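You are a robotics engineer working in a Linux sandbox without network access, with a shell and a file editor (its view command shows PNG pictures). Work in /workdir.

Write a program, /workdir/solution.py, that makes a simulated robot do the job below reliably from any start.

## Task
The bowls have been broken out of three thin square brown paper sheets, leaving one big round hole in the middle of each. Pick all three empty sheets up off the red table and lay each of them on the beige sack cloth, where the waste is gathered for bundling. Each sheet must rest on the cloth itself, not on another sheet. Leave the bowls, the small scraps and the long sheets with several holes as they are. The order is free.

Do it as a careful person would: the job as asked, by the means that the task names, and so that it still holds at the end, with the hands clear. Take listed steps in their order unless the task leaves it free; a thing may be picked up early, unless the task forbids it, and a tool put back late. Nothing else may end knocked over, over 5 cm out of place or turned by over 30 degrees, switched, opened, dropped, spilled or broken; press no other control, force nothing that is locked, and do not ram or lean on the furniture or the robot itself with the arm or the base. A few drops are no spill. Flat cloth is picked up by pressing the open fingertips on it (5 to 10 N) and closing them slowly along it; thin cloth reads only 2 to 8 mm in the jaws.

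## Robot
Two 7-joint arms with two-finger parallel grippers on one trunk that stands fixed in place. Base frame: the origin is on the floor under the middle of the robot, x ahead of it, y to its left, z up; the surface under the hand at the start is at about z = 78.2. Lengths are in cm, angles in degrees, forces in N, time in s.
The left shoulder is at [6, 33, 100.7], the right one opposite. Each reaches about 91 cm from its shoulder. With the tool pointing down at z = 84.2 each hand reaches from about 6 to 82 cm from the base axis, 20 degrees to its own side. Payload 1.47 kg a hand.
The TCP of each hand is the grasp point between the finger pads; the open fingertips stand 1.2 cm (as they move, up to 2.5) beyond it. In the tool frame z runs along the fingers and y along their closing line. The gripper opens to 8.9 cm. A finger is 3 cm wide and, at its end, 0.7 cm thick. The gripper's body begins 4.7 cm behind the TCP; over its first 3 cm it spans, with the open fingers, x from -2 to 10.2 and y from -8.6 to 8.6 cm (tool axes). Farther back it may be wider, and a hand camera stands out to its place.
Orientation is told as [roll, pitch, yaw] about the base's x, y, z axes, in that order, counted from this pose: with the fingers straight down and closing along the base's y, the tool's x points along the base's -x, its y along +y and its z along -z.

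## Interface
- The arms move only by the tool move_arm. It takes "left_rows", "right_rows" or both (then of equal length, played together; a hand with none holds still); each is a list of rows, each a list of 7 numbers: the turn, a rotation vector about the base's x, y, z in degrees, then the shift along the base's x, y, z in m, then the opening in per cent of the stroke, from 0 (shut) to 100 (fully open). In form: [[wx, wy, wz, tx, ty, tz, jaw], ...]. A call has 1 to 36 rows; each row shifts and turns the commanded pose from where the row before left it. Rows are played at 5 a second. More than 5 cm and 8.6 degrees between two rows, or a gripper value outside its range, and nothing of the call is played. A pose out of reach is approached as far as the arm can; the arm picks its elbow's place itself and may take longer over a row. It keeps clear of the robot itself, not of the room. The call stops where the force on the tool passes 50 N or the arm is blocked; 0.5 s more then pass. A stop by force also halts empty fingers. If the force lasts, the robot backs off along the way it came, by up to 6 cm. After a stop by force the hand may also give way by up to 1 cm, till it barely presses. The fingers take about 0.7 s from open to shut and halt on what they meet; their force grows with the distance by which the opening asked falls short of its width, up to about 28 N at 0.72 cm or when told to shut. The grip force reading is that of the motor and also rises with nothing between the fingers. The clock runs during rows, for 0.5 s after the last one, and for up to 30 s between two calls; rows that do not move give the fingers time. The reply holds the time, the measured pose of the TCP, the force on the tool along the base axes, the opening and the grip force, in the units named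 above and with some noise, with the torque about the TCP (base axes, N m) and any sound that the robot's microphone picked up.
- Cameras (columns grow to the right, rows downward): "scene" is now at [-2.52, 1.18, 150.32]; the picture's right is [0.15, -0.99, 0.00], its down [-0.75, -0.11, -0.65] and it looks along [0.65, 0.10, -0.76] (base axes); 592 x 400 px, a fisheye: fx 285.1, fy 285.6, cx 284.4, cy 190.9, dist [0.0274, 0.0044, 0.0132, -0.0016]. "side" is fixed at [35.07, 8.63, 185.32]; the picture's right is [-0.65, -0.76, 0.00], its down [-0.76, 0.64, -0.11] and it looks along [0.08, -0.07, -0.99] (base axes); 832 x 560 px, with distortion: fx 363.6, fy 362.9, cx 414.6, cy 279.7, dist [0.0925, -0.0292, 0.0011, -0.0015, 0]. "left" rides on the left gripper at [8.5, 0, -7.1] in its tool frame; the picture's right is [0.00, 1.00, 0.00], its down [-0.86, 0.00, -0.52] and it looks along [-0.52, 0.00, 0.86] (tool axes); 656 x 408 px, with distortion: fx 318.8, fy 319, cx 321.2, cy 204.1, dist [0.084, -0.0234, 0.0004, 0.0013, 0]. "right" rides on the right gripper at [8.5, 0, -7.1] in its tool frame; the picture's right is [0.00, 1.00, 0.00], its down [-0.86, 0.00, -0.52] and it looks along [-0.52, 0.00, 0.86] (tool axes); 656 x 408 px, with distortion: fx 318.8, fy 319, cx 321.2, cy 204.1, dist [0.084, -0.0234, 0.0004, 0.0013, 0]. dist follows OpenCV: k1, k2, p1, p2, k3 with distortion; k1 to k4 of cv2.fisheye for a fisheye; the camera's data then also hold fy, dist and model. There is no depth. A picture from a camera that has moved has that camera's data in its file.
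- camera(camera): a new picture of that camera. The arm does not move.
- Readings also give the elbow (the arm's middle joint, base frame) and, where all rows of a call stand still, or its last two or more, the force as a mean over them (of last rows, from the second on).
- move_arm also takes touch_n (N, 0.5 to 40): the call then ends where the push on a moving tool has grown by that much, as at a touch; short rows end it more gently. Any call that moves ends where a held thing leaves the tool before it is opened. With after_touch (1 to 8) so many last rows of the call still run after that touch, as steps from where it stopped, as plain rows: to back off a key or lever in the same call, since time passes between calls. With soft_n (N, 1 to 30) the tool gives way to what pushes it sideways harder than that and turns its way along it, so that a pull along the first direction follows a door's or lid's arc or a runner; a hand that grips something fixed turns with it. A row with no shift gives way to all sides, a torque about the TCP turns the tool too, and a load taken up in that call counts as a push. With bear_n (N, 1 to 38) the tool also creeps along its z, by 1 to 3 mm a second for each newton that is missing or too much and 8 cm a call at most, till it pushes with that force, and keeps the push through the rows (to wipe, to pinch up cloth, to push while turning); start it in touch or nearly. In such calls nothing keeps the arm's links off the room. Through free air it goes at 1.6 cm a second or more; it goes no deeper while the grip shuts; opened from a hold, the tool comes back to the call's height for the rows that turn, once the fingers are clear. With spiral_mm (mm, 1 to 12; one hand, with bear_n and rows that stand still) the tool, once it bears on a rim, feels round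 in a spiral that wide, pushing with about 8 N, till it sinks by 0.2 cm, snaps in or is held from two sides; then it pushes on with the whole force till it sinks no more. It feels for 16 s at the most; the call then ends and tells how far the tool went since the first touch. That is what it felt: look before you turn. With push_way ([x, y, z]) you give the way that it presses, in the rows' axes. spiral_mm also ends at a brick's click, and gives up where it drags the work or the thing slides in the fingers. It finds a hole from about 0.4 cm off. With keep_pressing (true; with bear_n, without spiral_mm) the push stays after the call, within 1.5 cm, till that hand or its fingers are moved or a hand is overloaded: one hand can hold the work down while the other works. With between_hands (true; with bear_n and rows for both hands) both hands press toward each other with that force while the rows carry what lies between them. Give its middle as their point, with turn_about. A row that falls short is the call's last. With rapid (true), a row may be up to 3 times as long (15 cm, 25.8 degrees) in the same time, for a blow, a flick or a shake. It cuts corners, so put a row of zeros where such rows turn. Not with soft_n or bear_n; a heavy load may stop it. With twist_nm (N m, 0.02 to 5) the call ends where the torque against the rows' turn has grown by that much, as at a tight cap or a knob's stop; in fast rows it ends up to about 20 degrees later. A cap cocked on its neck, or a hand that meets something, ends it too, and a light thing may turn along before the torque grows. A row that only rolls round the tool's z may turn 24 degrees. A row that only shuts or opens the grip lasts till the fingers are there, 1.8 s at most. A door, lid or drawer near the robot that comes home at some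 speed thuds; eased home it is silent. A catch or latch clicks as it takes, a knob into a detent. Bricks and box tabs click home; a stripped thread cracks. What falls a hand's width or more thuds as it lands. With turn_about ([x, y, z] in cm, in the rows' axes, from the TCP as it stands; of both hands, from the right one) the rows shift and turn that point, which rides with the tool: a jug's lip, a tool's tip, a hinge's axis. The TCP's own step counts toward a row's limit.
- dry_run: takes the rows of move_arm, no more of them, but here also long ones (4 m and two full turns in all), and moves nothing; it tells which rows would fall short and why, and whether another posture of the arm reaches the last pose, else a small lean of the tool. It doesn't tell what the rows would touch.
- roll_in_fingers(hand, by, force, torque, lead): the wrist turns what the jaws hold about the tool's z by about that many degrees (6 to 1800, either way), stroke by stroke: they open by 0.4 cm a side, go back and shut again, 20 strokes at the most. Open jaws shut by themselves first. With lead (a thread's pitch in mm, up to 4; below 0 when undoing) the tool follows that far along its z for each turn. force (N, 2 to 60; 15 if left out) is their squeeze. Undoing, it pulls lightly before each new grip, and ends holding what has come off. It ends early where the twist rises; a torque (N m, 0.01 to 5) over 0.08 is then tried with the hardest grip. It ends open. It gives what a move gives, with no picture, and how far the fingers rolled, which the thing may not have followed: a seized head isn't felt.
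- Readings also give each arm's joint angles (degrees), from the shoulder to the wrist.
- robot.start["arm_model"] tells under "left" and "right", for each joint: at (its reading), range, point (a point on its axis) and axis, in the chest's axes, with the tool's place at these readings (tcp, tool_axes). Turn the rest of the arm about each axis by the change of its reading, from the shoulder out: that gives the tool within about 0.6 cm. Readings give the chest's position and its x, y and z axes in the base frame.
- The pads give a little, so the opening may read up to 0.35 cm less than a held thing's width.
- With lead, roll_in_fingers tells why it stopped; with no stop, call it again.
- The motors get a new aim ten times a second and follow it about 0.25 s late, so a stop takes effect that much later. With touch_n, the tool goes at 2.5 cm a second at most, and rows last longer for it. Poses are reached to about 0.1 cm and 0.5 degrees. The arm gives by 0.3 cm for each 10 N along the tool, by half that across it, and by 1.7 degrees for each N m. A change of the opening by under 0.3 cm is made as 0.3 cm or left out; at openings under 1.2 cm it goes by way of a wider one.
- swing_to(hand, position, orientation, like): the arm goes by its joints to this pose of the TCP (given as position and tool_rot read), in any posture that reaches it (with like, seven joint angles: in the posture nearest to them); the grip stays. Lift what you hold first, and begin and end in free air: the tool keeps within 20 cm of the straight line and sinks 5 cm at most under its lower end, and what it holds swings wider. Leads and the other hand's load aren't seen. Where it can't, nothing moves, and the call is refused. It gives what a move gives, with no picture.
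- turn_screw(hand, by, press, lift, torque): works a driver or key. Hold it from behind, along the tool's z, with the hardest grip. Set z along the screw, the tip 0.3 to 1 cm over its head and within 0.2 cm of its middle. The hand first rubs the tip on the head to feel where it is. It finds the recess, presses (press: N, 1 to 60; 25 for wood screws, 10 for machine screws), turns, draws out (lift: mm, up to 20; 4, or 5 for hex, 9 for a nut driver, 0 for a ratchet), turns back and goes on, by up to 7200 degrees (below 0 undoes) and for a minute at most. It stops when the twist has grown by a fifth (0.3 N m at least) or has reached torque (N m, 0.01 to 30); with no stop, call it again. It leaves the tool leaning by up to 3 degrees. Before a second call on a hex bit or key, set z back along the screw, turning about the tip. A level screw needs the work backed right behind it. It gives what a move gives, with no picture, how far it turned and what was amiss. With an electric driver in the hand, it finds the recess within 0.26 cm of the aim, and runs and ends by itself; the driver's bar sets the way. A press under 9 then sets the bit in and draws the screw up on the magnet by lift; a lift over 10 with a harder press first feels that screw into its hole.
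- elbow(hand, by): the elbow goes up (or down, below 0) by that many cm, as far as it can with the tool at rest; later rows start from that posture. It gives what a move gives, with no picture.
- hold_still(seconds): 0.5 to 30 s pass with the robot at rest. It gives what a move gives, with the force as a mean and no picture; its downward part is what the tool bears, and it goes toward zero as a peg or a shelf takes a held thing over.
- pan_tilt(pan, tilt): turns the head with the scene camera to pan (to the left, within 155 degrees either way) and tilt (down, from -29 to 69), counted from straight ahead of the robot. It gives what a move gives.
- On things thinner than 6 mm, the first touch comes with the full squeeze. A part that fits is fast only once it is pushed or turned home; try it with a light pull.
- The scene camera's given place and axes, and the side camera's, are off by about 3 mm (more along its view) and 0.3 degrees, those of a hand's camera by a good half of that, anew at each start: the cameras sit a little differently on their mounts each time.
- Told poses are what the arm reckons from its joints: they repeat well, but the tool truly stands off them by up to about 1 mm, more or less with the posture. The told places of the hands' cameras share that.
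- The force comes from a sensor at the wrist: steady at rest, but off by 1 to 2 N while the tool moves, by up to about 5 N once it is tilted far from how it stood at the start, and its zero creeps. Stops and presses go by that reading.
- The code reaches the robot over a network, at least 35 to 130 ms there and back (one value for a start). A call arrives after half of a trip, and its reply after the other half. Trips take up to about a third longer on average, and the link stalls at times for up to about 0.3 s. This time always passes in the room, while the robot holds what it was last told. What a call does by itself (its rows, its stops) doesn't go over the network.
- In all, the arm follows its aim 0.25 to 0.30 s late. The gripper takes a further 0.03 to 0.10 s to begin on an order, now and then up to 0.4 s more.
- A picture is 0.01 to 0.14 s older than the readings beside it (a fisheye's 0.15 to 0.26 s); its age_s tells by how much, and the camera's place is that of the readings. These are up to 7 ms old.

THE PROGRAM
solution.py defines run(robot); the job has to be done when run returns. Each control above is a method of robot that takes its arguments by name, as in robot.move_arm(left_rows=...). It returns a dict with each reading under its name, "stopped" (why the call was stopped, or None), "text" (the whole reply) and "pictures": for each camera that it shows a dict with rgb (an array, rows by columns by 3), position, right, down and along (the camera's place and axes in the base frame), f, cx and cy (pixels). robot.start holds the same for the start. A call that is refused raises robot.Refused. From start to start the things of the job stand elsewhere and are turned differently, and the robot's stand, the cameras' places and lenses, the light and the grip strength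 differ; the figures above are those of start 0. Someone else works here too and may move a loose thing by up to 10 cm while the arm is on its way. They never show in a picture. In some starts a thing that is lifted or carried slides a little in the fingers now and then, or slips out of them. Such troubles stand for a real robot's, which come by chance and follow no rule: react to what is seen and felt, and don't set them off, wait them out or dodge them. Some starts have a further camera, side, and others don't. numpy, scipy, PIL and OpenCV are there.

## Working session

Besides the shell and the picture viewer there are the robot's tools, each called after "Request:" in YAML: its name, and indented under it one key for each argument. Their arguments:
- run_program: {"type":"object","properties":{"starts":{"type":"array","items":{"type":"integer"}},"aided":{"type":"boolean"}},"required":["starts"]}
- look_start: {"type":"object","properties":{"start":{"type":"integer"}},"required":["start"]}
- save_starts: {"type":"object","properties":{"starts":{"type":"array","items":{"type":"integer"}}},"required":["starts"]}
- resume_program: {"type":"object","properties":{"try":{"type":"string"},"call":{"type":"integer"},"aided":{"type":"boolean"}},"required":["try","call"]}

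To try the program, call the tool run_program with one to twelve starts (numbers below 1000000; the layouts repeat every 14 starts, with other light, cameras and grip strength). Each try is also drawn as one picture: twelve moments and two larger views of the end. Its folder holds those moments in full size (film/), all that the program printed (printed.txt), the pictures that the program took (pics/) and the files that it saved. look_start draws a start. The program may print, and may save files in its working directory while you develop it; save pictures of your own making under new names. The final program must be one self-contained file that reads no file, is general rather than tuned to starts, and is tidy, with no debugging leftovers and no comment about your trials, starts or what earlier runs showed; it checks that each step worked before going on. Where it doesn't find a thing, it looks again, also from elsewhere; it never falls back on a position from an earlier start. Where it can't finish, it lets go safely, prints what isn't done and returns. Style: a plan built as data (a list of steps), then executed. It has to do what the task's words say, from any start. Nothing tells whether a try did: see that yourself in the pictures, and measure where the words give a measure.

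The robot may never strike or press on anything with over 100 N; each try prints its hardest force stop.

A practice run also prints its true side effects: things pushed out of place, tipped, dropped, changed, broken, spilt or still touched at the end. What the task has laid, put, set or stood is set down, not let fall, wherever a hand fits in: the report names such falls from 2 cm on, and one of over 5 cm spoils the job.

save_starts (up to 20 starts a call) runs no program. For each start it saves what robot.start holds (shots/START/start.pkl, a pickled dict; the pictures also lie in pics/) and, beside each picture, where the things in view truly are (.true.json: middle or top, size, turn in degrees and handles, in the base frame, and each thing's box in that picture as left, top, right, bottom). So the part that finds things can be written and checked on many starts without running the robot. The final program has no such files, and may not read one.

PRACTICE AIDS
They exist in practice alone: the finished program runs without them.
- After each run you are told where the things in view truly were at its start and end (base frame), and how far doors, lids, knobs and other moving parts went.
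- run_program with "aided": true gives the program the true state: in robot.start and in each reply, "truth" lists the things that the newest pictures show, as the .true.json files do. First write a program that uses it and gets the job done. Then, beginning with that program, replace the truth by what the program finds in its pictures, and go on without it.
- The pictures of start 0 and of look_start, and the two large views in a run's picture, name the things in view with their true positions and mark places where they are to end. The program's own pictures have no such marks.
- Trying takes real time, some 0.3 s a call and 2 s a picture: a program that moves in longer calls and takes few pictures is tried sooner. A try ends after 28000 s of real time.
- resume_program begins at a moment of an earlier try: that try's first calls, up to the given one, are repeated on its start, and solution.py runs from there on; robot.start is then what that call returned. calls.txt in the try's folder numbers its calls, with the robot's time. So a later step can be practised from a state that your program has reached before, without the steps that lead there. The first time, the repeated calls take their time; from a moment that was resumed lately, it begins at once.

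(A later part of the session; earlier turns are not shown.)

View /workdir/dev/scene_a.png

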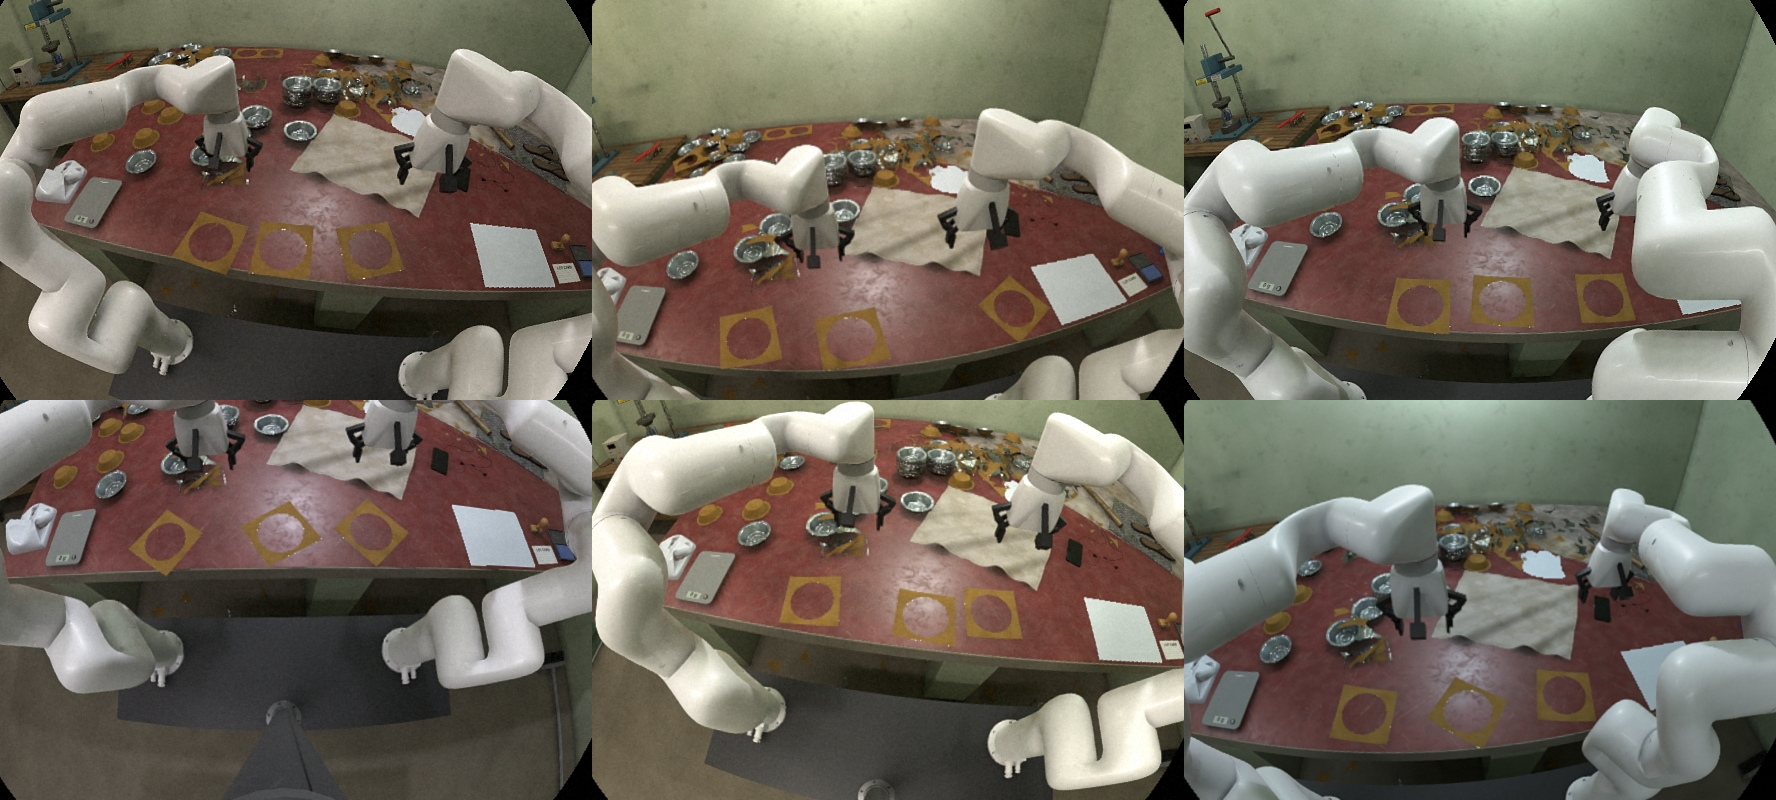

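View /workdir/dev/side0.png

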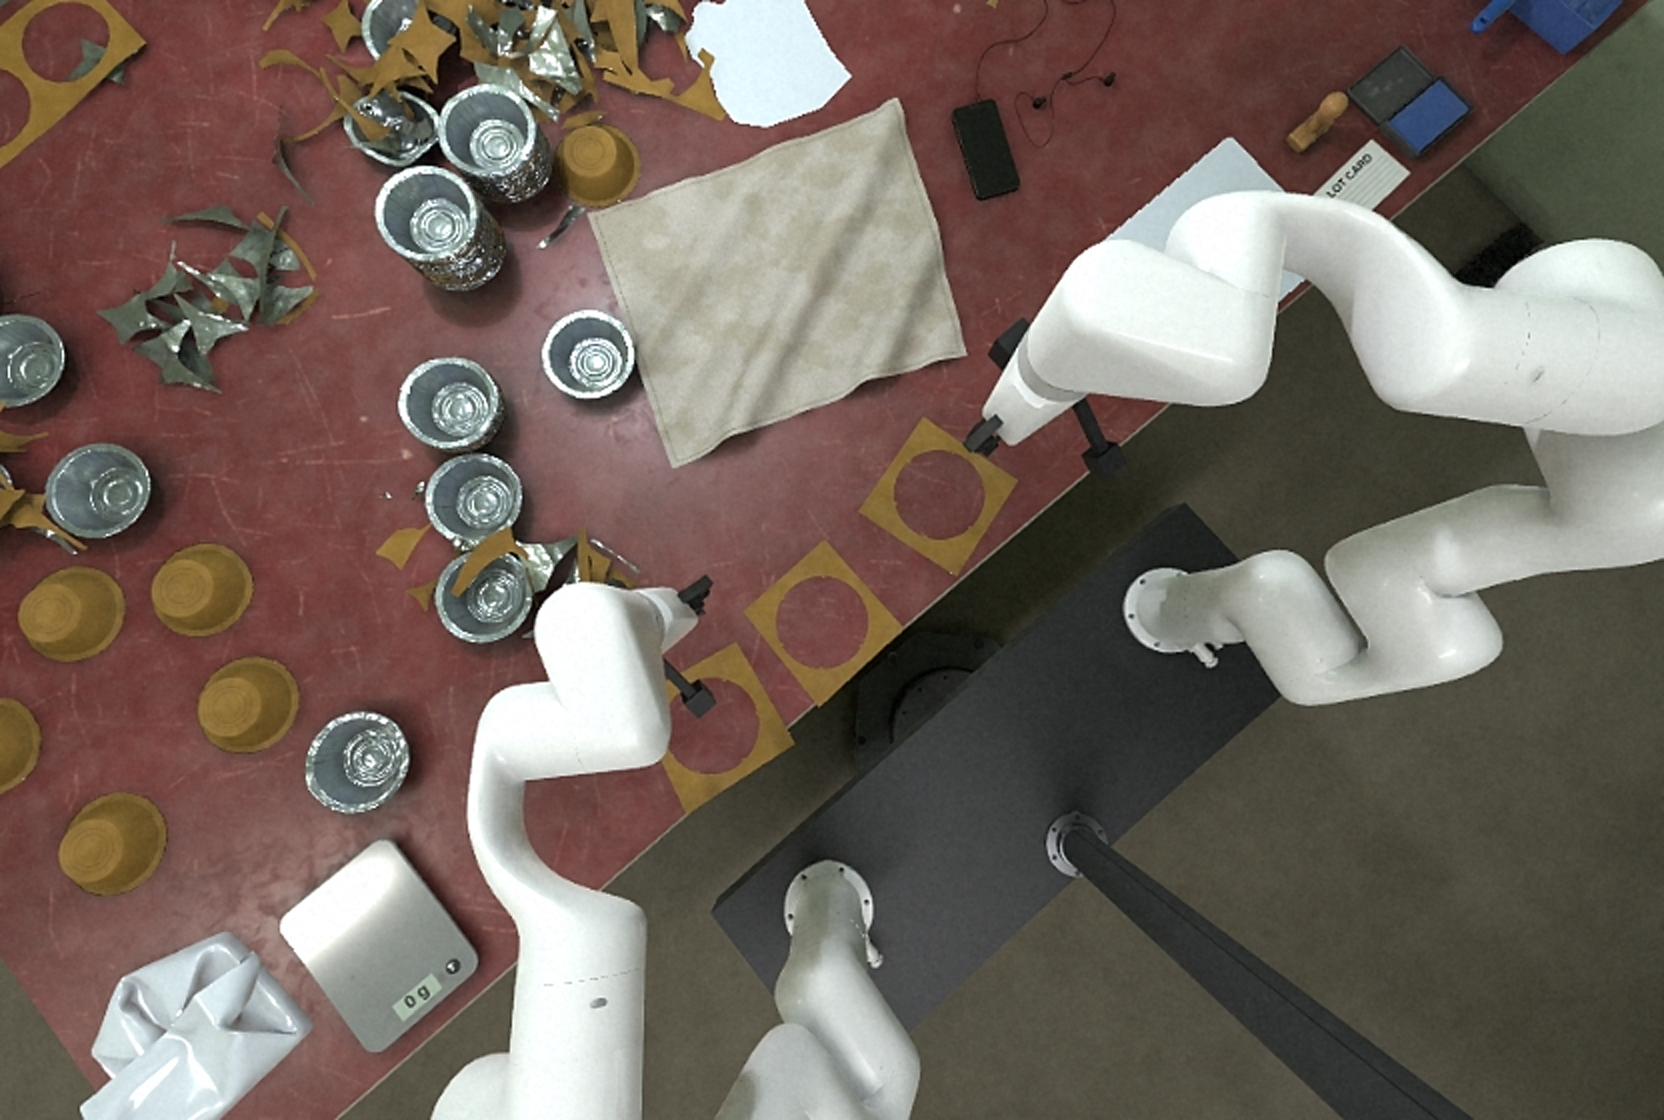

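```bash
cd /workdir; cat > dev/cam.py <<'E'
import numpy as np, cv2, pickle, json
def project(p, pts):
    d=np.asarray(pts,float)-np.asarray(p['position'],float)
    x=d@np.asarray(p['right']); y=d@np.asarray(p['down']); z=d@np.asarray(p['along'])
    k=np.asarray(p.get('dist',[0]*5),float)
    if p.get('model')=='fisheye':
        r=np.hypot(x,y); t=np.arctan2(r,z); t2=t*t
        td=t*(1+t2*(k[0]+t2*(k[1]+t2*(k[2]+t2*k[3]))))
        s=td/np.maximum(r,1e-9); u,v=x*s,y*s; ok=t<1.25
    else:
        zz=np.maximum(z,1e-6); a,b=x/zz,y/zz; r2=a*a+b*b
        ok=(z>0.5)&(r2<2.2); r2=np.minimum(r2,2.2)
        g=1+r2*(k[0]+r2*(k[1]+r2*k[4]))
        u=a*g+2*k[2]*a*b+k[3]*(r2+2*a*a); v=b*g+k[2]*(r2+2*b*b)+2*k[3]*a*b
    U=p['f']*u+p['cx']; V=p.get('fy',p['f'])*v+p['cy']
    return np.where(ok,U,-1e4),np.where(ok,V,-1e4)
def ray(p,u,v):
    K=np.array([[p['f'],0,p['cx']],[0,p['fy'],p['cy']],[0,0,1.]])
    pt=np.array([[[u,v]]],float)
    if p['model']=='fisheye': a=cv2.fisheye.undistortPoints(pt,K,np.array(p['dist'],float))[0,0]
    else: a=cv2.undistortPoints(pt,K,np.array(p['dist'],float))[0,0]
    d=a[0]*np.array(p['right'])+a[1]*np.array(p['down'])+np.array(p['along'])
    return np.array(p['position']),d/np.linalg.norm(d)
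def onz(p,u,v,z):
    o,d=ray(p,u,v); return o+d*(z-o[2])/d[2]
def tri(obs):
    A=np.zeros((3,3));b=np.zeros(3)
    for p,u,v in obs:
        o,d=ray(p,u,v); M=np.eye(3)-np.outer(d,d); A+=M;b+=M@o
    return np.linalg.solve(A,b)
def top(p,z=78.2,x0=0,x1=120,y0=-85,y1=65,res=0.15,grid=True):
    xs=np.arange(x1,x0,-res); ys=np.arange(y1,y0,-res)
    X,Y=np.meshgrid(xs,ys,indexing='ij')
    U,V=project(p,np.stack([X,Y,np.full_like(X,z)],-1))
    im=cv2.remap(p['rgb'],U.astype(np.float32),V.astype(np.float32),cv2.INTER_CUBIC)
    im=im[:,:,::-1].copy()
    if grid:
        for x in range(int(np.ceil(x0/10))*10,int(x1),10):
            r=int((x1-x)/res); cv2.line(im,(0,r),(15,r),(0,255,255),1); cv2.putText(im,str(x),(16,r+4),0,0.4,(0,255,255))
            for y in range(int(np.ceil(y0/10))*10,int(y1),10):
                cv2.circle(im,(int((y1-y)/res),r),1,(0,255,255),-1)
        for y in range(int(np.ceil(y0/10))*10,int(y1),10):
            c=int((y1-y)/res); cv2.line(im,(c,0),(c,10),(0,255,255),1); cv2.putText(im,str(y),(c-10,22),0,0.4,(0,255,255))
    return im
def start(i): return pickle.load(open(f'/workdir/shots/{i}/start.pkl','rb'))
def loadpic(path):
    p=json.load(open(path.replace('.png','.json'))); p['rgb']=cv2.imread(path)[:,:,::-1].copy(); return p
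E
cd dev; python3 -c "
from cam import *
s=start(0)
a=top(s['pictures']['scene']); b=top(s['pictures']['side'])
cv2.imwrite('t.png',np.hstack([a,b]))
sd=s['pictures']['side']; sc=s['pictures']['scene']
print('plate left front corner',tri([(sd,712/2,910/2),(sc,130,337)]))
print('left base',tri([(sd,830/2,908/2),(sc,172,343)]))
print('right base',tri([(sd,1165/2,610/2),(sc,422,373)]))
for z in (60,65,70,74): print(z,[onz(sd,u/2,v/2,z).round(1) for u,v in ((712,910),(1185,505),(830,908),(1165,610),(1077,845))])
for i in range(14): p=start(i)['pictures']['side']; print(i,p['position'],p['along'])
"
```

```text
plate left front corner [ 8.10624272 60.38614273 42.36828813]
left base [ 5.24160388 33.59624334 72.42883744]
right base [  5.96385383 -32.51001897  75.75655482]
60 [array([14. , 51.2, 60. ]), array([ 13. , -52.7,  60. ]), array([ 1.8, 36.6, 60. ]), array([  2. , -37.8,  60. ]), array([-16.6,  -0.6,  60. ])]
65 [array([14.8, 49.5, 65. ]), array([ 13.9, -50.2,  65. ]), array([ 3.1, 35.5, 65. ]), array([  3.3, -36. ,  65. ]), array([-14.5,  -0.2,  65. ])]
70 [array([15.7, 47.8, 70. ]), array([ 14.8, -47.8,  70. ]), array([ 4.5, 34.4, 70. ]), array([  4.6, -34.1,  70. ]), array([-12.5,   0.2,  70. ])]
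74 [array([16.3, 46.5, 74. ]), array([ 15.5, -45.8,  74. ]), array([ 5.5, 33.5, 74. ]), array([  5.7, -32.6,  74. ]), array([-10.8,   0.5,  74. ])]
0 [ 35.07   8.63 185.32] [ 0.0809 -0.0685 -0.9944]
1 [ 82.91  -6.31 225.45] [-0.2929 -0.0128 -0.9561]
2 [ 45.4  -42.08 183.68] [ 0.0514  0.2935 -0.9546]
3 [ 68.7   20.15 187.24] [-0.2927 -0.2501 -0.9229]
4 [ 78.73  -0.73 182.38] [-0.3351 -0.0508 -0.9408]
5 [ 61.91 -15.06 185.48] [-0.1663  0.0293 -0.9856]
6 [ 63.62  -2.95 223.41] [-0.1684 -0.0286 -0.9853]
7 [ 78.82   7.68 188.83] [-0.3451 -0.115  -0.9315]
8 [ 20.07   0.81 186.19] [ 0.1936 -0.0904 -0.9769]
9 [ 45.25 -17.39 184.82] [ 0.0546  0.1387 -0.9888]
10 [ 53.67  -8.14 191.01] [-0.0422  0.064  -0.9971]
11 [ 81.7   -5.85 187.59] [-0.341   0.0446 -0.939 ]
12 [ 60.9  -11.38 228.93] [-0.1115 -0.0091 -0.9937]
13 [ 54.57 -23.33 183.95] [-0.2609  0.1154 -0.9584]
```

View /workdir/dev/t.png

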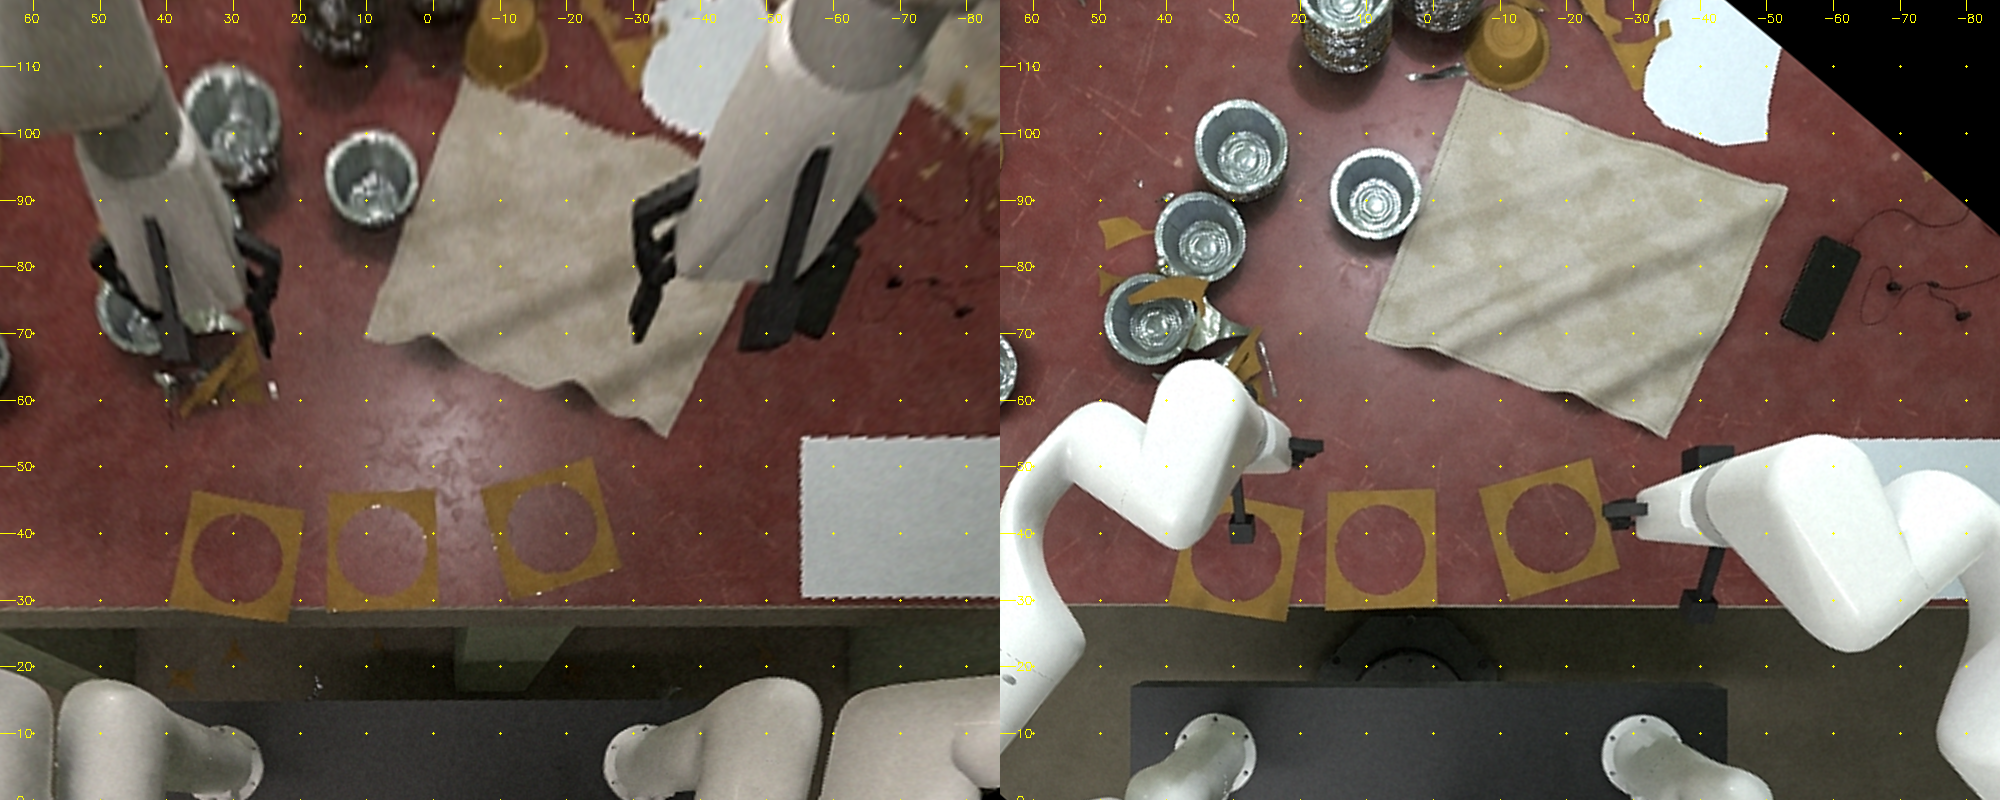

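```bash
cd /workdir; cat > dev/base.py <<'E'
import numpy as np, cv2
from scipy.spatial.transform import Rotation as Rot
R0=np.diag([-1.,1,-1])
def rpy(r,p,y): return Rot.from_euler('xyz',[r,p,y],degrees=True).as_matrix()@R0
class B:
    def __init__(s,robot):
        s.r=robot; s.last=dict(robot.start); s.jaw={h:100*min(1,s.last[h+'_gripper_width']/8.87) for h in('left','right')}
    def up(s,rep):
        s.last.update({k:v for k,v in rep.items()}); return rep
    def pos(s,h): return np.array(s.last[h+'_position'],float)
    def rot(s,h): return rpy(*s.last[h+'_tool_rot'])
    def show(s,h,tag=''):
        l=s.last; print(tag,'t',l['clock'],h,l[h+'_position'],l[h+'_tool_rot'],'F',l[h+'_force'],'T',l[h+'_torque'],'w',l[h+'_gripper_width'],l[h+'_grasp_force'],'q',l[h+'_joint angles'],'stop',l['stopped'])
    def rows(s,h,p=None,R=None,jaw=None,step=4.,turn=7.,n=None):
        p0,Ra=s.pos(h),s.rot(h)
        d=np.zeros(3) if p is None else np.array(p,float)-p0
        w=np.zeros(3) if R is None else Rot.from_matrix(R@Ra.T).as_rotvec(degrees=True)
        n=n or max(1,int(np.ceil(max(np.linalg.norm(d)/step,np.linalg.norm(w)/turn))))
        if jaw is not None: s.jaw[h]=jaw
        return [[*(w/n),*(d/n/100),s.jaw[h]] for _ in range(n)]
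    def play(s,h,rows,tag='',**kw):
        for i in range(0,len(rows),36):
            rep=s.up(s.r.move_arm(**{h+'_rows':[[float(x) for x in r] for r in rows[i:i+36]]},**kw))
            if rep['stopped']: break
        s.show(h,tag); return rep
    def go(s,h,p=None,R=None,jaw=None,step=4.,turn=7.,n=None,tag='',**kw):
        return s.play(h,s.rows(h,p,R,jaw,step,turn,n),tag,**kw)
    def by(s,h,d,**kw): return s.go(h,s.pos(h)+np.array(d,float),**kw)
    def pic(s,c): return s.r.camera(camera=c)['pictures'][c]
E
cat > dev/e1.py <<'E'
def run(robot):
    b=B(robot); h='right'
    rep=b.go(h,[44,-17.6,90],rpy(0,0,0),jaw=100); print(rep['text'], list(rep['pictures']))
    b.pic('right')
    b.go(h,[44,-17.6,83],rpy(0,0,0))
    b.pic('right')
    b.go(h,[41,-17.6,83],rpy(0,0,0),jaw=0,n=5)
    rep=b.by(h,[0,0,-5],step=0.3,touch_n=2,tag='table'); print(rep['text'])
    b.up(robot.hold_still(seconds=0.5)); b.show(h)
    b.by(h,[0,0,2])
    a=np.radians(107); u=np.array([np.cos(a),np.sin(a)]); v=np.array([-u[1],u[0]])
    c=np.array([40.8,-17.6])+7*u-7*v
    b.go(h,[*c,82])
    rep=b.by(h,[0,0,-4],step=0.3,touch_n=2,tag='sheet'); print(rep['text'])
    b.up(robot.hold_still(seconds=0.5)); b.show(h)
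    b.pic('right')
    rep=b.by(h,[-4,0,0],step=0.5,bear_n=4,tag='drag'); print(rep['text'])
    b.pic('right'); b.pic('side')
    b.by(h,[0,0,8])
    b.pic('right')
E
cat dev/base.py dev/e1.py > solution.py
```

```text
(no output)
```

Request:
run_program:
  starts: [0]
  aided: true

```text
start 0: the program ran to its end; ended at 17 s after 17 calls; force stops 0; side effects: none; picture: runs/002_start0/film.png
truly, at the start (base frame, cm): pressed paper sheet middle [36.5, 29.0, 78.5], turned -10.0 degrees; sack cloth middle [80.7, -20.9, 79.0], its own corners [[69.3, 10.0, 78.3], [54.2, -34.8, 78.5], [91.3, -52.5, 79.4], [107.5, -4.9, 78.8]], 94% lying open; pressed paper sheet middle [37.7, 7.7, 78.4], turned -177.0 degrees; pressed paper sheet middle [40.8, -17.6, 78.5], turned 107.0 degrees; paper offcut middle [61.3, 26.8, 78.7], turned -89.0 degrees; paper offcut middle [60.2, 32.3, 78.5], turned -90.0 degrees; paper offcut middle [64.6, 24.4, 78.5], turned -86.0 degrees; long paper trimming middle [63.6, 31.0, 79.2], its own corners [[56.8, 36.6, 79.0], [60.0, 32.0, 79.6], [71.0, 26.0, 78.5], [57.9, 37.5, 78.9]], 100% lying open; paper offcut middle [65.1, 28.7, 78.7], turned -90.0 degrees; paper offcut middle [62.4, 33.0, 78.7], turned -90.0 degrees; paper offcut middle [63.4, 32.4, 78.9], turned -89.0 degrees; paper offcut middle [62.0, 36.6, 80.9], turned -99.0 degrees; paper offcut middle [61.6, 37.9, 78.4], turned -90.0 degrees; paper offcut middle [70.4, 31.3, 80.6], turned -90.0 degrees; long paper trimming middle [74.6, 37.7, 81.6], its own corners [[73.2, 44.4, 80.7], [70.4, 33.7, 81.7], [76.2, 32.4, 82.0], [75.9, 41.2, 81.4]], 100% lying open; foil paper bowl middle [70.9, 41.2, 79.9], turned -60.0 degrees
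truly, at the end (base frame, cm): pressed paper sheet middle [36.5, 29.0, 78.5], turned -10.0 degrees; sack cloth middle [80.7, -20.9, 79.0], its own corners [[69.3, 10.0, 78.3], [54.2, -34.8, 78.5], [91.3, -52.5, 79.4], [107.5, -4.9, 78.8]], 94% lying open; pressed paper sheet middle [37.7, 7.7, 78.4], turned -177.0 degrees; pressed paper sheet middle [39.7, -17.6, 78.5], turned 106.0 degrees; paper offcut middle [61.3, 26.8, 78.7], turned -89.0 degrees; paper offcut middle [60.2, 32.3, 78.5], turned -90.0 degrees; paper offcut middle [64.6, 24.4, 78.5], turned -86.0 degrees; long paper trimming middle [63.6, 31.0, 79.2], its own corners [[56.8, 36.6, 79.0], [60.0, 32.0, 79.6], [71.0, 26.0, 78.5], [57.9, 37.5, 78.9]], 100% lying open; paper offcut middle [65.1, 28.7, 78.7], turned -90.0 degrees; paper offcut middle [62.4, 33.0, 78.7], turned -90.0 degrees; paper offcut middle [63.4, 32.4, 78.9], turned -89.0 degrees; paper offcut middle [62.0, 36.6, 80.9], turned -99.0 degrees; paper offcut middle [61.6, 37.9, 78.4], turned -90.0 degrees; paper offcut middle [70.4, 31.3, 80.6], turned -90.0 degrees; long paper trimming middle [74.6, 37.7, 81.6], its own corners [[73.2, 44.4, 80.7], [70.4, 33.7, 81.7], [76.2, 32.4, 82.0], [75.9, 41.2, 81.4]], 100% lying open; foil paper bowl middle [70.9, 41.2, 79.9], turned -60.0 degrees
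0.0, -0.1, 0.1] F [0.1, 0.1, 0.9] T [-0.04, 0.02, 0.0] w 0.0 23.1 q [153.9, -24.6, -121.6, 128.2, -31.6, 42.7, -126.0] stop stopped in row 6 (right hand): the force on the tool changed by as much as was asked; the commanded pose now lies on the row's line, as far along as the tool got
clock: 12.3
left_position: [48.36, 22.74, 99.85]
left_tool_rot: [0.0, -0.1, 0.0]
left_force: [-0.1, 0.0, 0.5]
left_torque: [0.01, -0.03, 0.0]
left_gripper_width: 8.87
left_grasp_force: 0.1
left_joint angles: [93.4, -26.7, -68.8, 118.8, -26.0, 73.1, -145.1]
left_elbow: [11.6, 44.2, 127.7]
right_position: [45.52, -8.93, 80.9]
right_tool_rot: [0.0, -0.1, 0.1]
right_force: [0.1, 0.1, 0.9]
right_torque: [-0.04, 0.02, 0.0]
right_gripper_width: 0.0
right_grasp_force: 23.1
right_joint angles: [153.9, -24.6, -121.6, 128.2, -31.6, 42.7, -126.0]
right_elbow: [21.22, -35.49, 126.21]
right joints allow a turn about the tool's z of: [310.0, -70.0]
chest position: [0.01, 0.0, 100.69]
chest axes: [[1.0, 0.0, 0.0], [0.0, 1.0, 0.0], [0.0, 0.0, 1.0]]
head pan, tilt: [8.7, 49.2]
stopped in row 6 (right hand): the force on the tool changed by as much as was asked; the commanded pose now lies on the row's line, as far along as the tool got
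 t 13.4 right [45.4, -8.95, 80.89] [0.0, -0.2, 0.1] F [0.0, 0.1, 0.6] T [-0.01, 0.01, 0.0] w 0.0 23.2 q [153.8, -24.4, -121.4, 128.4, -31.6, 42.6, -126.0] stop None
drag t 15.7 right [41.52, -8.89, 80.87] [0.0, -0.5, 0.2] F [1.5, 0.5, 4.4] T [-0.01, -0.03, 0.0] w 0.0 21.7 q [148.3, -19.1, -114.7, 135.9, -28.6, 39.0, -125.0] stop None
clock: 15.7
left_position: [48.36, 22.75, 99.85]
left_tool_rot: [0.0, -0.1, 0.1]
left_force: [-0.2, 0.0, 0.6]
left_torque: [0.01, -0.03, 0.01]
left_gripper_width: 8.87
left_grasp_force: 0.0
left_joint angles: [93.4, -26.7, -68.8, 118.8, -26.0, 73.1, -145.1]
left_elbow: [11.6, 44.2, 127.7]
right_position: [41.52, -8.89, 80.87]
right_tool_rot: [0.0, -0.5, 0.2]
right_force: [1.5, 0.5, 4.4]
right_torque: [-0.01, -0.03, 0.0]
right_gripper_width: 0.0
right_grasp_force: 21.7
right_joint angles: [148.3, -19.1, -114.7, 135.9, -28.6, 39.0, -125.0]
right_elbow: [18.41, -35.1, 127.7]
right joints allow a turn about the tool's z of: [310.0, -70.0]
chest position: [0.01, 0.0, 100.69]
chest axes: [[1.0, 0.0, 0.0001], [0.0, 1.0, 0.0], [-0.0001, 0.0, 1.0]]
head pan, tilt: [8.7, 49.2]
 t 17.0 right [41.44, -8.93, 88.68] [0.0, -0.2, 0.1] F [0.3, -0.4, -0.2] T [0.03, 0.04, -0.01] w 0.0 22.9 q [115.1, -10.2, -79.5, 132.9, -13.4, 49.6, -135.6] stop None
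```

```bash
cd /workdir; ls runs/002_start0 runs/002_start0/*/; grep -E " t [0-9]" runs/002_start0/printed.txt; cat runs/002_start0/calls.txt | cut -c1-200; head -25 runs/002_start0/printed.txt
```

```text
runs/002_start0:
calls.txt
film
film.png
pics
printed.txt
solution.py

runs/002_start0/film/:
00_0s.png
01_0s.png
02_7s.png
03_7s.png
04_7s.png
05_7s.png
06_12s.png
07_12s.png
08_12s.png
09_12s.png
10_17s.png
11_17s.png

runs/002_start0/pics/:
000_left.json
000_left.png
000_right.json
000_right.png
000_scene.json
000_scene.png
000_side.json
000_side.png
002_right.json
002_right.png
004_right.json
004_right.png
014_right.json
014_right.png
016_right.json
016_right.png
017_side.json
017_side.png
019_right.json
019_right.png
 t 1.8 right [43.98, -17.57, 89.97] [-0.1, 0.1, 0.0] F [0.0, 0.3, 0.3] T [-0.03, 0.0, 0.0] w 8.87 0.0 q [91.0, -16.0, -66.7, 135.0, -18.5, 53.1, -143.5] stop None
 t 3.0 right [44.01, -17.63, 82.98] [0.0, 0.1, 0.0] F [0.3, 0.3, 0.0] T [-0.04, 0.03, -0.01] w 8.87 0.1 q [99.7, 8.6, -77.3, 139.8, 13.4, 39.2, -168.0] stop None
 t 4.7 right [41.02, -17.57, 83.01] [0.0, 0.0, 0.0] F [-0.1, 0.3, 0.2] T [-0.04, -0.02, 0.0] w 0.0 22.7 q [98.2, -10.8, -75.4, 145.2, -16.8, 38.8, -143.7] stop None
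table t 7.3 right [41.0, -17.63, 80.64] [0.0, -0.3, -0.1] F [-0.2, 0.0, 1.7] T [0.02, 0.01, -0.01] w 0.0 22.5 q [117.4, -7.8, -95.1, 146.6, -14.5, 33.3, -145.5] stop stopped in row 10 (right hand): the force on the tool changed by as much as was asked; the commanded pose now lies on the row's line, as far along as the tool got
 t 8.3 right [41.01, -17.63, 80.64] [0.0, -0.4, -0.1] F [-0.2, -0.2, 0.9] T [0.02, 0.02, -0.01] w 0.0 23.0 q [117.3, -7.8, -94.9, 146.6, -14.4, 33.2, -145.5] stop None
 t 9.1 right [41.04, -17.52, 82.59] [0.1, -0.5, 0.0] F [0.2, 0.3, 0.0] T [-0.04, 0.04, 0.0] w 0.0 22.9 q [101.2, -11.4, -78.5, 145.6, -18.6, 37.6, -142.3] stop None
 t 10.6 right [45.43, -8.93, 81.97] [-0.1, -0.1, 0.1] F [0.2, 0.1, -0.1] T [-0.03, 0.02, 0.0] w 0.0 22.8 q [152.6, -22.7, -120.0, 128.2, -29.1, 43.7, -127.6] stop None
sheet t 12.3 right [45.52, -8.93, 80.9] [0.0, -0.1, 0.1] F [0.1, 0.1, 0.9] T [-0.04, 0.02, 0.0] w 0.0 23.1 q [153.9, -24.6, -121.6, 128.2, -31.6, 42.7, -126.0] stop stopped in row 6 (right hand): the force on the tool changed by as much as was asked; the commanded pose now lies on the row's line, as far along as the tool got
 t 13.4 right [45.4, -8.95, 80.89] [0.0, -0.2, 0.1] F [0.0, 0.1, 0.6] T [-0.01, 0.01, 0.0] w 0.0 23.2 q [153.8, -24.4, -121.4, 128.4, -31.6, 42.6, -126.0] stop None
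drag t 15.7 right [41.52, -8.89, 80.87] [0.0, -0.5, 0.2] F [1.5, 0.5, 4.4] T [-0.01, -0.03, 0.0] w 0.0 21.7 q [148.3, -19.1, -114.7, 135.9, -28.6, 39.0, -125.0] stop None
 t 17.0 right [41.44, -8.93, 88.68] [0.0, -0.2, 0.1] F [0.3, -0.4, -0.2] T [0.03, 0.04, -0.01] w 0.0 22.9 q [115.1, -10.2, -79.5, 132.9, -13.4, 49.6, -135.6] stop None
1 1.8 s move_arm
2 1.8 s camera
3 3.0 s move_arm
4 3.1 s camera
5 4.7 s move_arm
6 7.3 s move_arm
7 8.3 s hold_still
8 9.1 s move_arm
9 10.6 s move_arm
10 12.3 s move_arm
11 13.4 s hold_still
12 13.5 s camera
13 15.7 s move_arm
14 15.7 s camera
15 15.8 s camera
16 17.0 s move_arm
17 17.0 s camera
 t 1.8 right [43.98, -17.57, 89.97] [-0.1, 0.1, 0.0] F [0.0, 0.3, 0.3] T [-0.03, 0.0, 0.0] w 8.87 0.0 q [91.0, -16.0, -66.7, 135.0, -18.5, 53.1, -143.5] stop None
clock: 1.8
left_position: [48.35, 22.77, 99.84]
left_tool_rot: [0.0, -0.1, 0.1]
left_force: [0.0, -0.2, 0.0]
left_torque: [0.04, 0.01, 0.01]
left_gripper_width: 8.87
left_grasp_force: 0.1
left_joint angles: [93.3, -26.8, -68.8, 118.9, -26.1, 73.1, -145.1]
left_elbow: [11.6, 44.2, 127.7]
right_position: [43.98, -17.57, 89.97]
right_tool_rot: [-0.1, 0.1, 0.0]
right_force: [0.0, 0.3, 0.3]
right_torque: [-0.03, 0.0, 0.0]
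right_gripper_width: 8.87
right_grasp_force: 0.0
right_joint angles: [91.0, -16.0, -66.7, 135.0, -18.5, 53.1, -143.5]
right_elbow: [10.91, -38.99, 129.41]
right joints allow a turn about the tool's z of: [330.0, -60.0]
chest position: [0.01, 0.01, 100.69]
chest axes: [[1.0, 0.0, 0.0], [0.0, 1.0, -0.0001], [0.0, 0.0001, 1.0]]
head pan, tilt: [8.7, 49.2] []
 t 3.0 right [44.01, -17.63, 82.98] [0.0, 0.1, 0.0] F [0.3, 0.3, 0.0] T [-0.04, 0.03, -0.01] w 8.87 0.1 q [99.7, 8.6, -77.3, 139.8, 13.4, 39.2, -168.0] stop None
 t 4.7 right [41.02, -17.57, 83.01] [0.0, 0.0, 0.0] F [-0.1, 0.3, 0.2] T [-0.04, -0.02, 0.0] w 0.0 22.7 q [98.2, -10.8, -75.4, 145.2, -16.8, 38.8, -143.7] stop None
table t 7.3 right [41.0, -17.63, 80.64] [0.0, -0.3, -0.1] F [-0.2, 0.0, 1.7] T [0.02, 0.01, -0.01] w 0.0 22.5 q [117.4, -7.8, -95.1, 146.6, -14.5, 33.3, -145.5] stop stopped in row 10 (right hand): the force on the tool changed by as much as was asked; the commanded pose now lies on the row's line, as far along as the tool got
```

View /workdir/runs/002_start0/film.png

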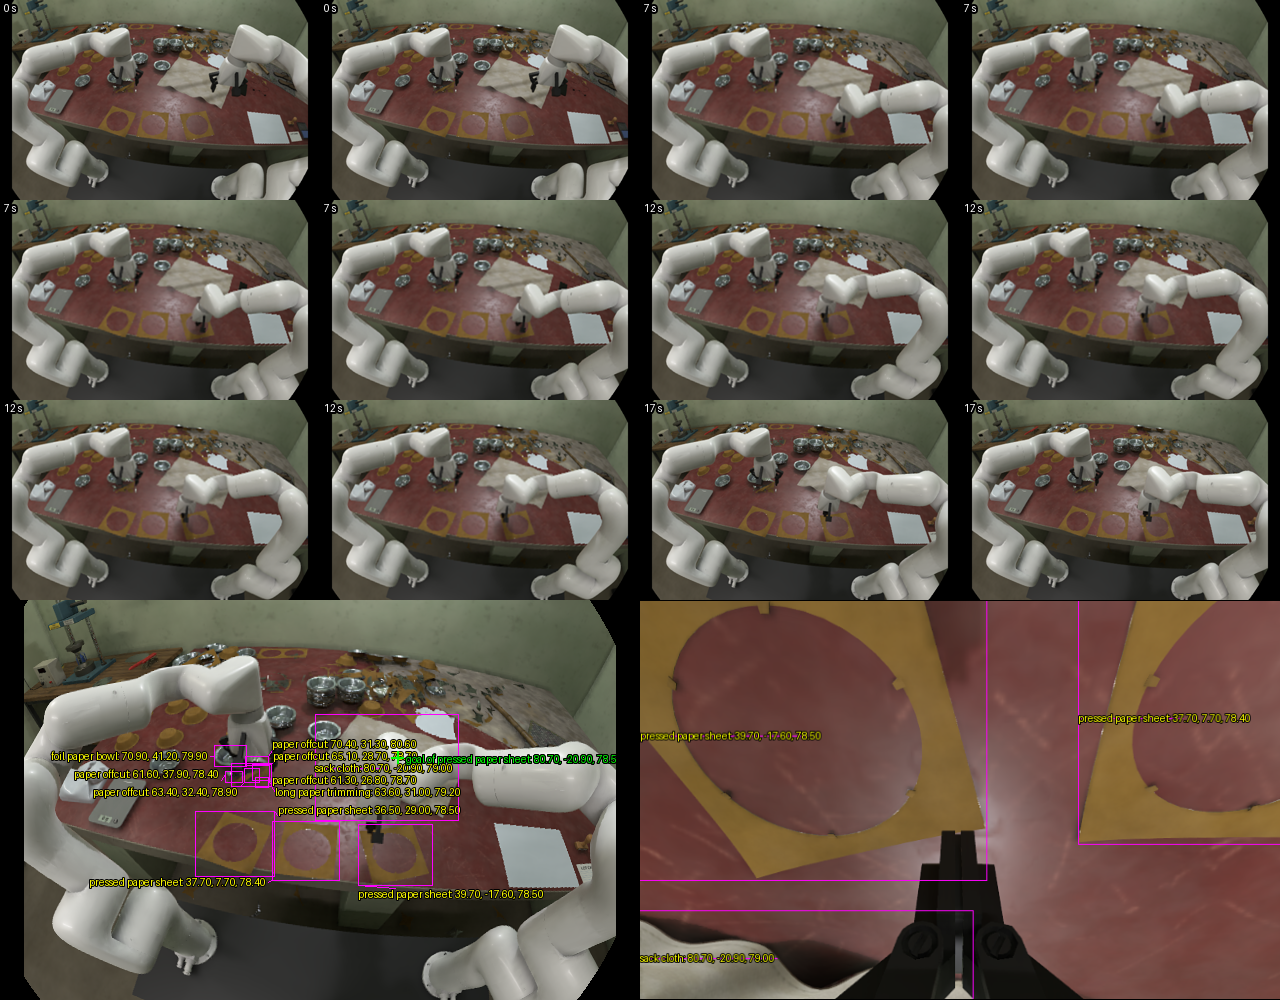

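```bash
cd /workdir; cat > dev/m.py <<'E'
import sys,cv2,numpy as np
# m.py out cols scale files...
out,cols,sc=sys.argv[1],int(sys.argv[2]),float(sys.argv[3])
ims=[cv2.imread(f) for f in sys.argv[4:]]
H=max(i.shape[0] for i in ims); W=max(i.shape[1] for i in ims)
t=[]
for f,i in zip(sys.argv[4:],ims):
    c=np.zeros((H,W,3),np.uint8); c[:i.shape[0],:i.shape[1]]=i
    c=cv2.resize(c,None,fx=sc,fy=sc,interpolation=cv2.INTER_CUBIC if sc>1 else cv2.INTER_AREA)
    cv2.putText(c,f.split('/')[-1][:-4],(4,14),0,0.5,(0,255,255)); t.append(c)
while len(t)%cols: t.append(np.zeros_like(t[0]))
cv2.imwrite(out,np.vstack([np.hstack(t[i:i+cols]) for i in range(0,len(t),cols)]))
E
P=runs/002_start0/pics; python3 dev/m.py dev/t.png 2 1.3 $P/002_right.png $P/004_right.png $P/014_right.png $P/016_right.png
```

```text
(no output)
```

View /workdir/dev/t.png

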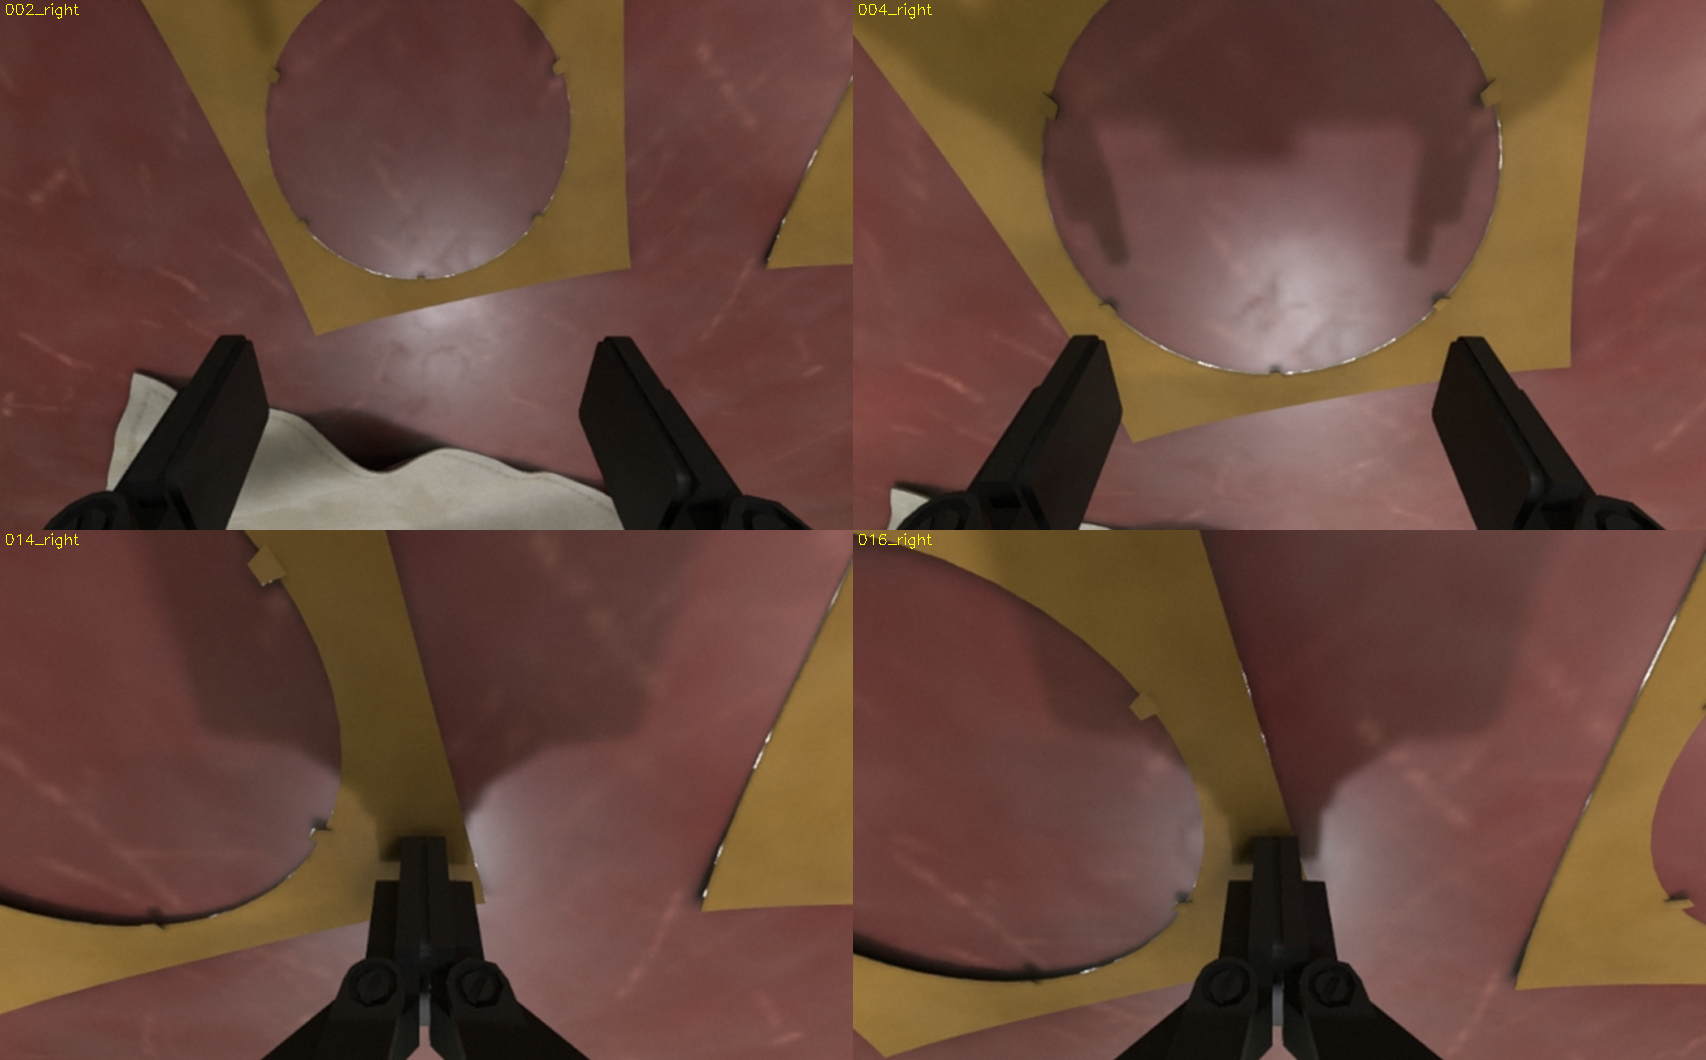

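```bash
cd /workdir; cat >> dev/base.py <<'E'
def flat(h,az,pitch):
    """fingers point along azimuth az, pitch below level, closing in the vertical plane"""
    s=-90 if h=='right' else 90
    return Rot.from_euler('z',az,degrees=True).as_matrix()@Rot.from_euler('y',-(90-pitch),degrees=True).as_matrix()@rpy(0,0,s)
E
cat > dev/e2.py <<'E'
def run(robot):
    b=B(robot)
    b.go('left',[35,55,105],rpy(0,0,0))
    h='right'
    b.go(h,[42,0,95],flat(h,30,60),jaw=35)
    p0,Ra=b.pos(h),b.rot(h)
    def seg(p0,Ra,p,R):
        w=Rot.from_matrix(R@Ra.T).as_rotvec(degrees=True)
        return [*map(float,w),*map(float,(np.array(p)-p0)/100),35.]
    for x in (21,26):
      for y in (-12,0,12,25):
        for az in (0,20,40,60):
          for pitch in (10,20,30):
            R=flat(h,az,pitch); p=np.array([x,y,78.4]); pre=p+[0,0,8]
            r=robot.dry_run(right_rows=[seg(p0,Ra,pre,R),seg(pre,R,p,R)])
            print(x,y,az,pitch,'|',r['text'].replace('\n',' ; ')[:400])
    print(r)
E
cat dev/base.py dev/e2.py > solution.py
```

```text
(no output)
```

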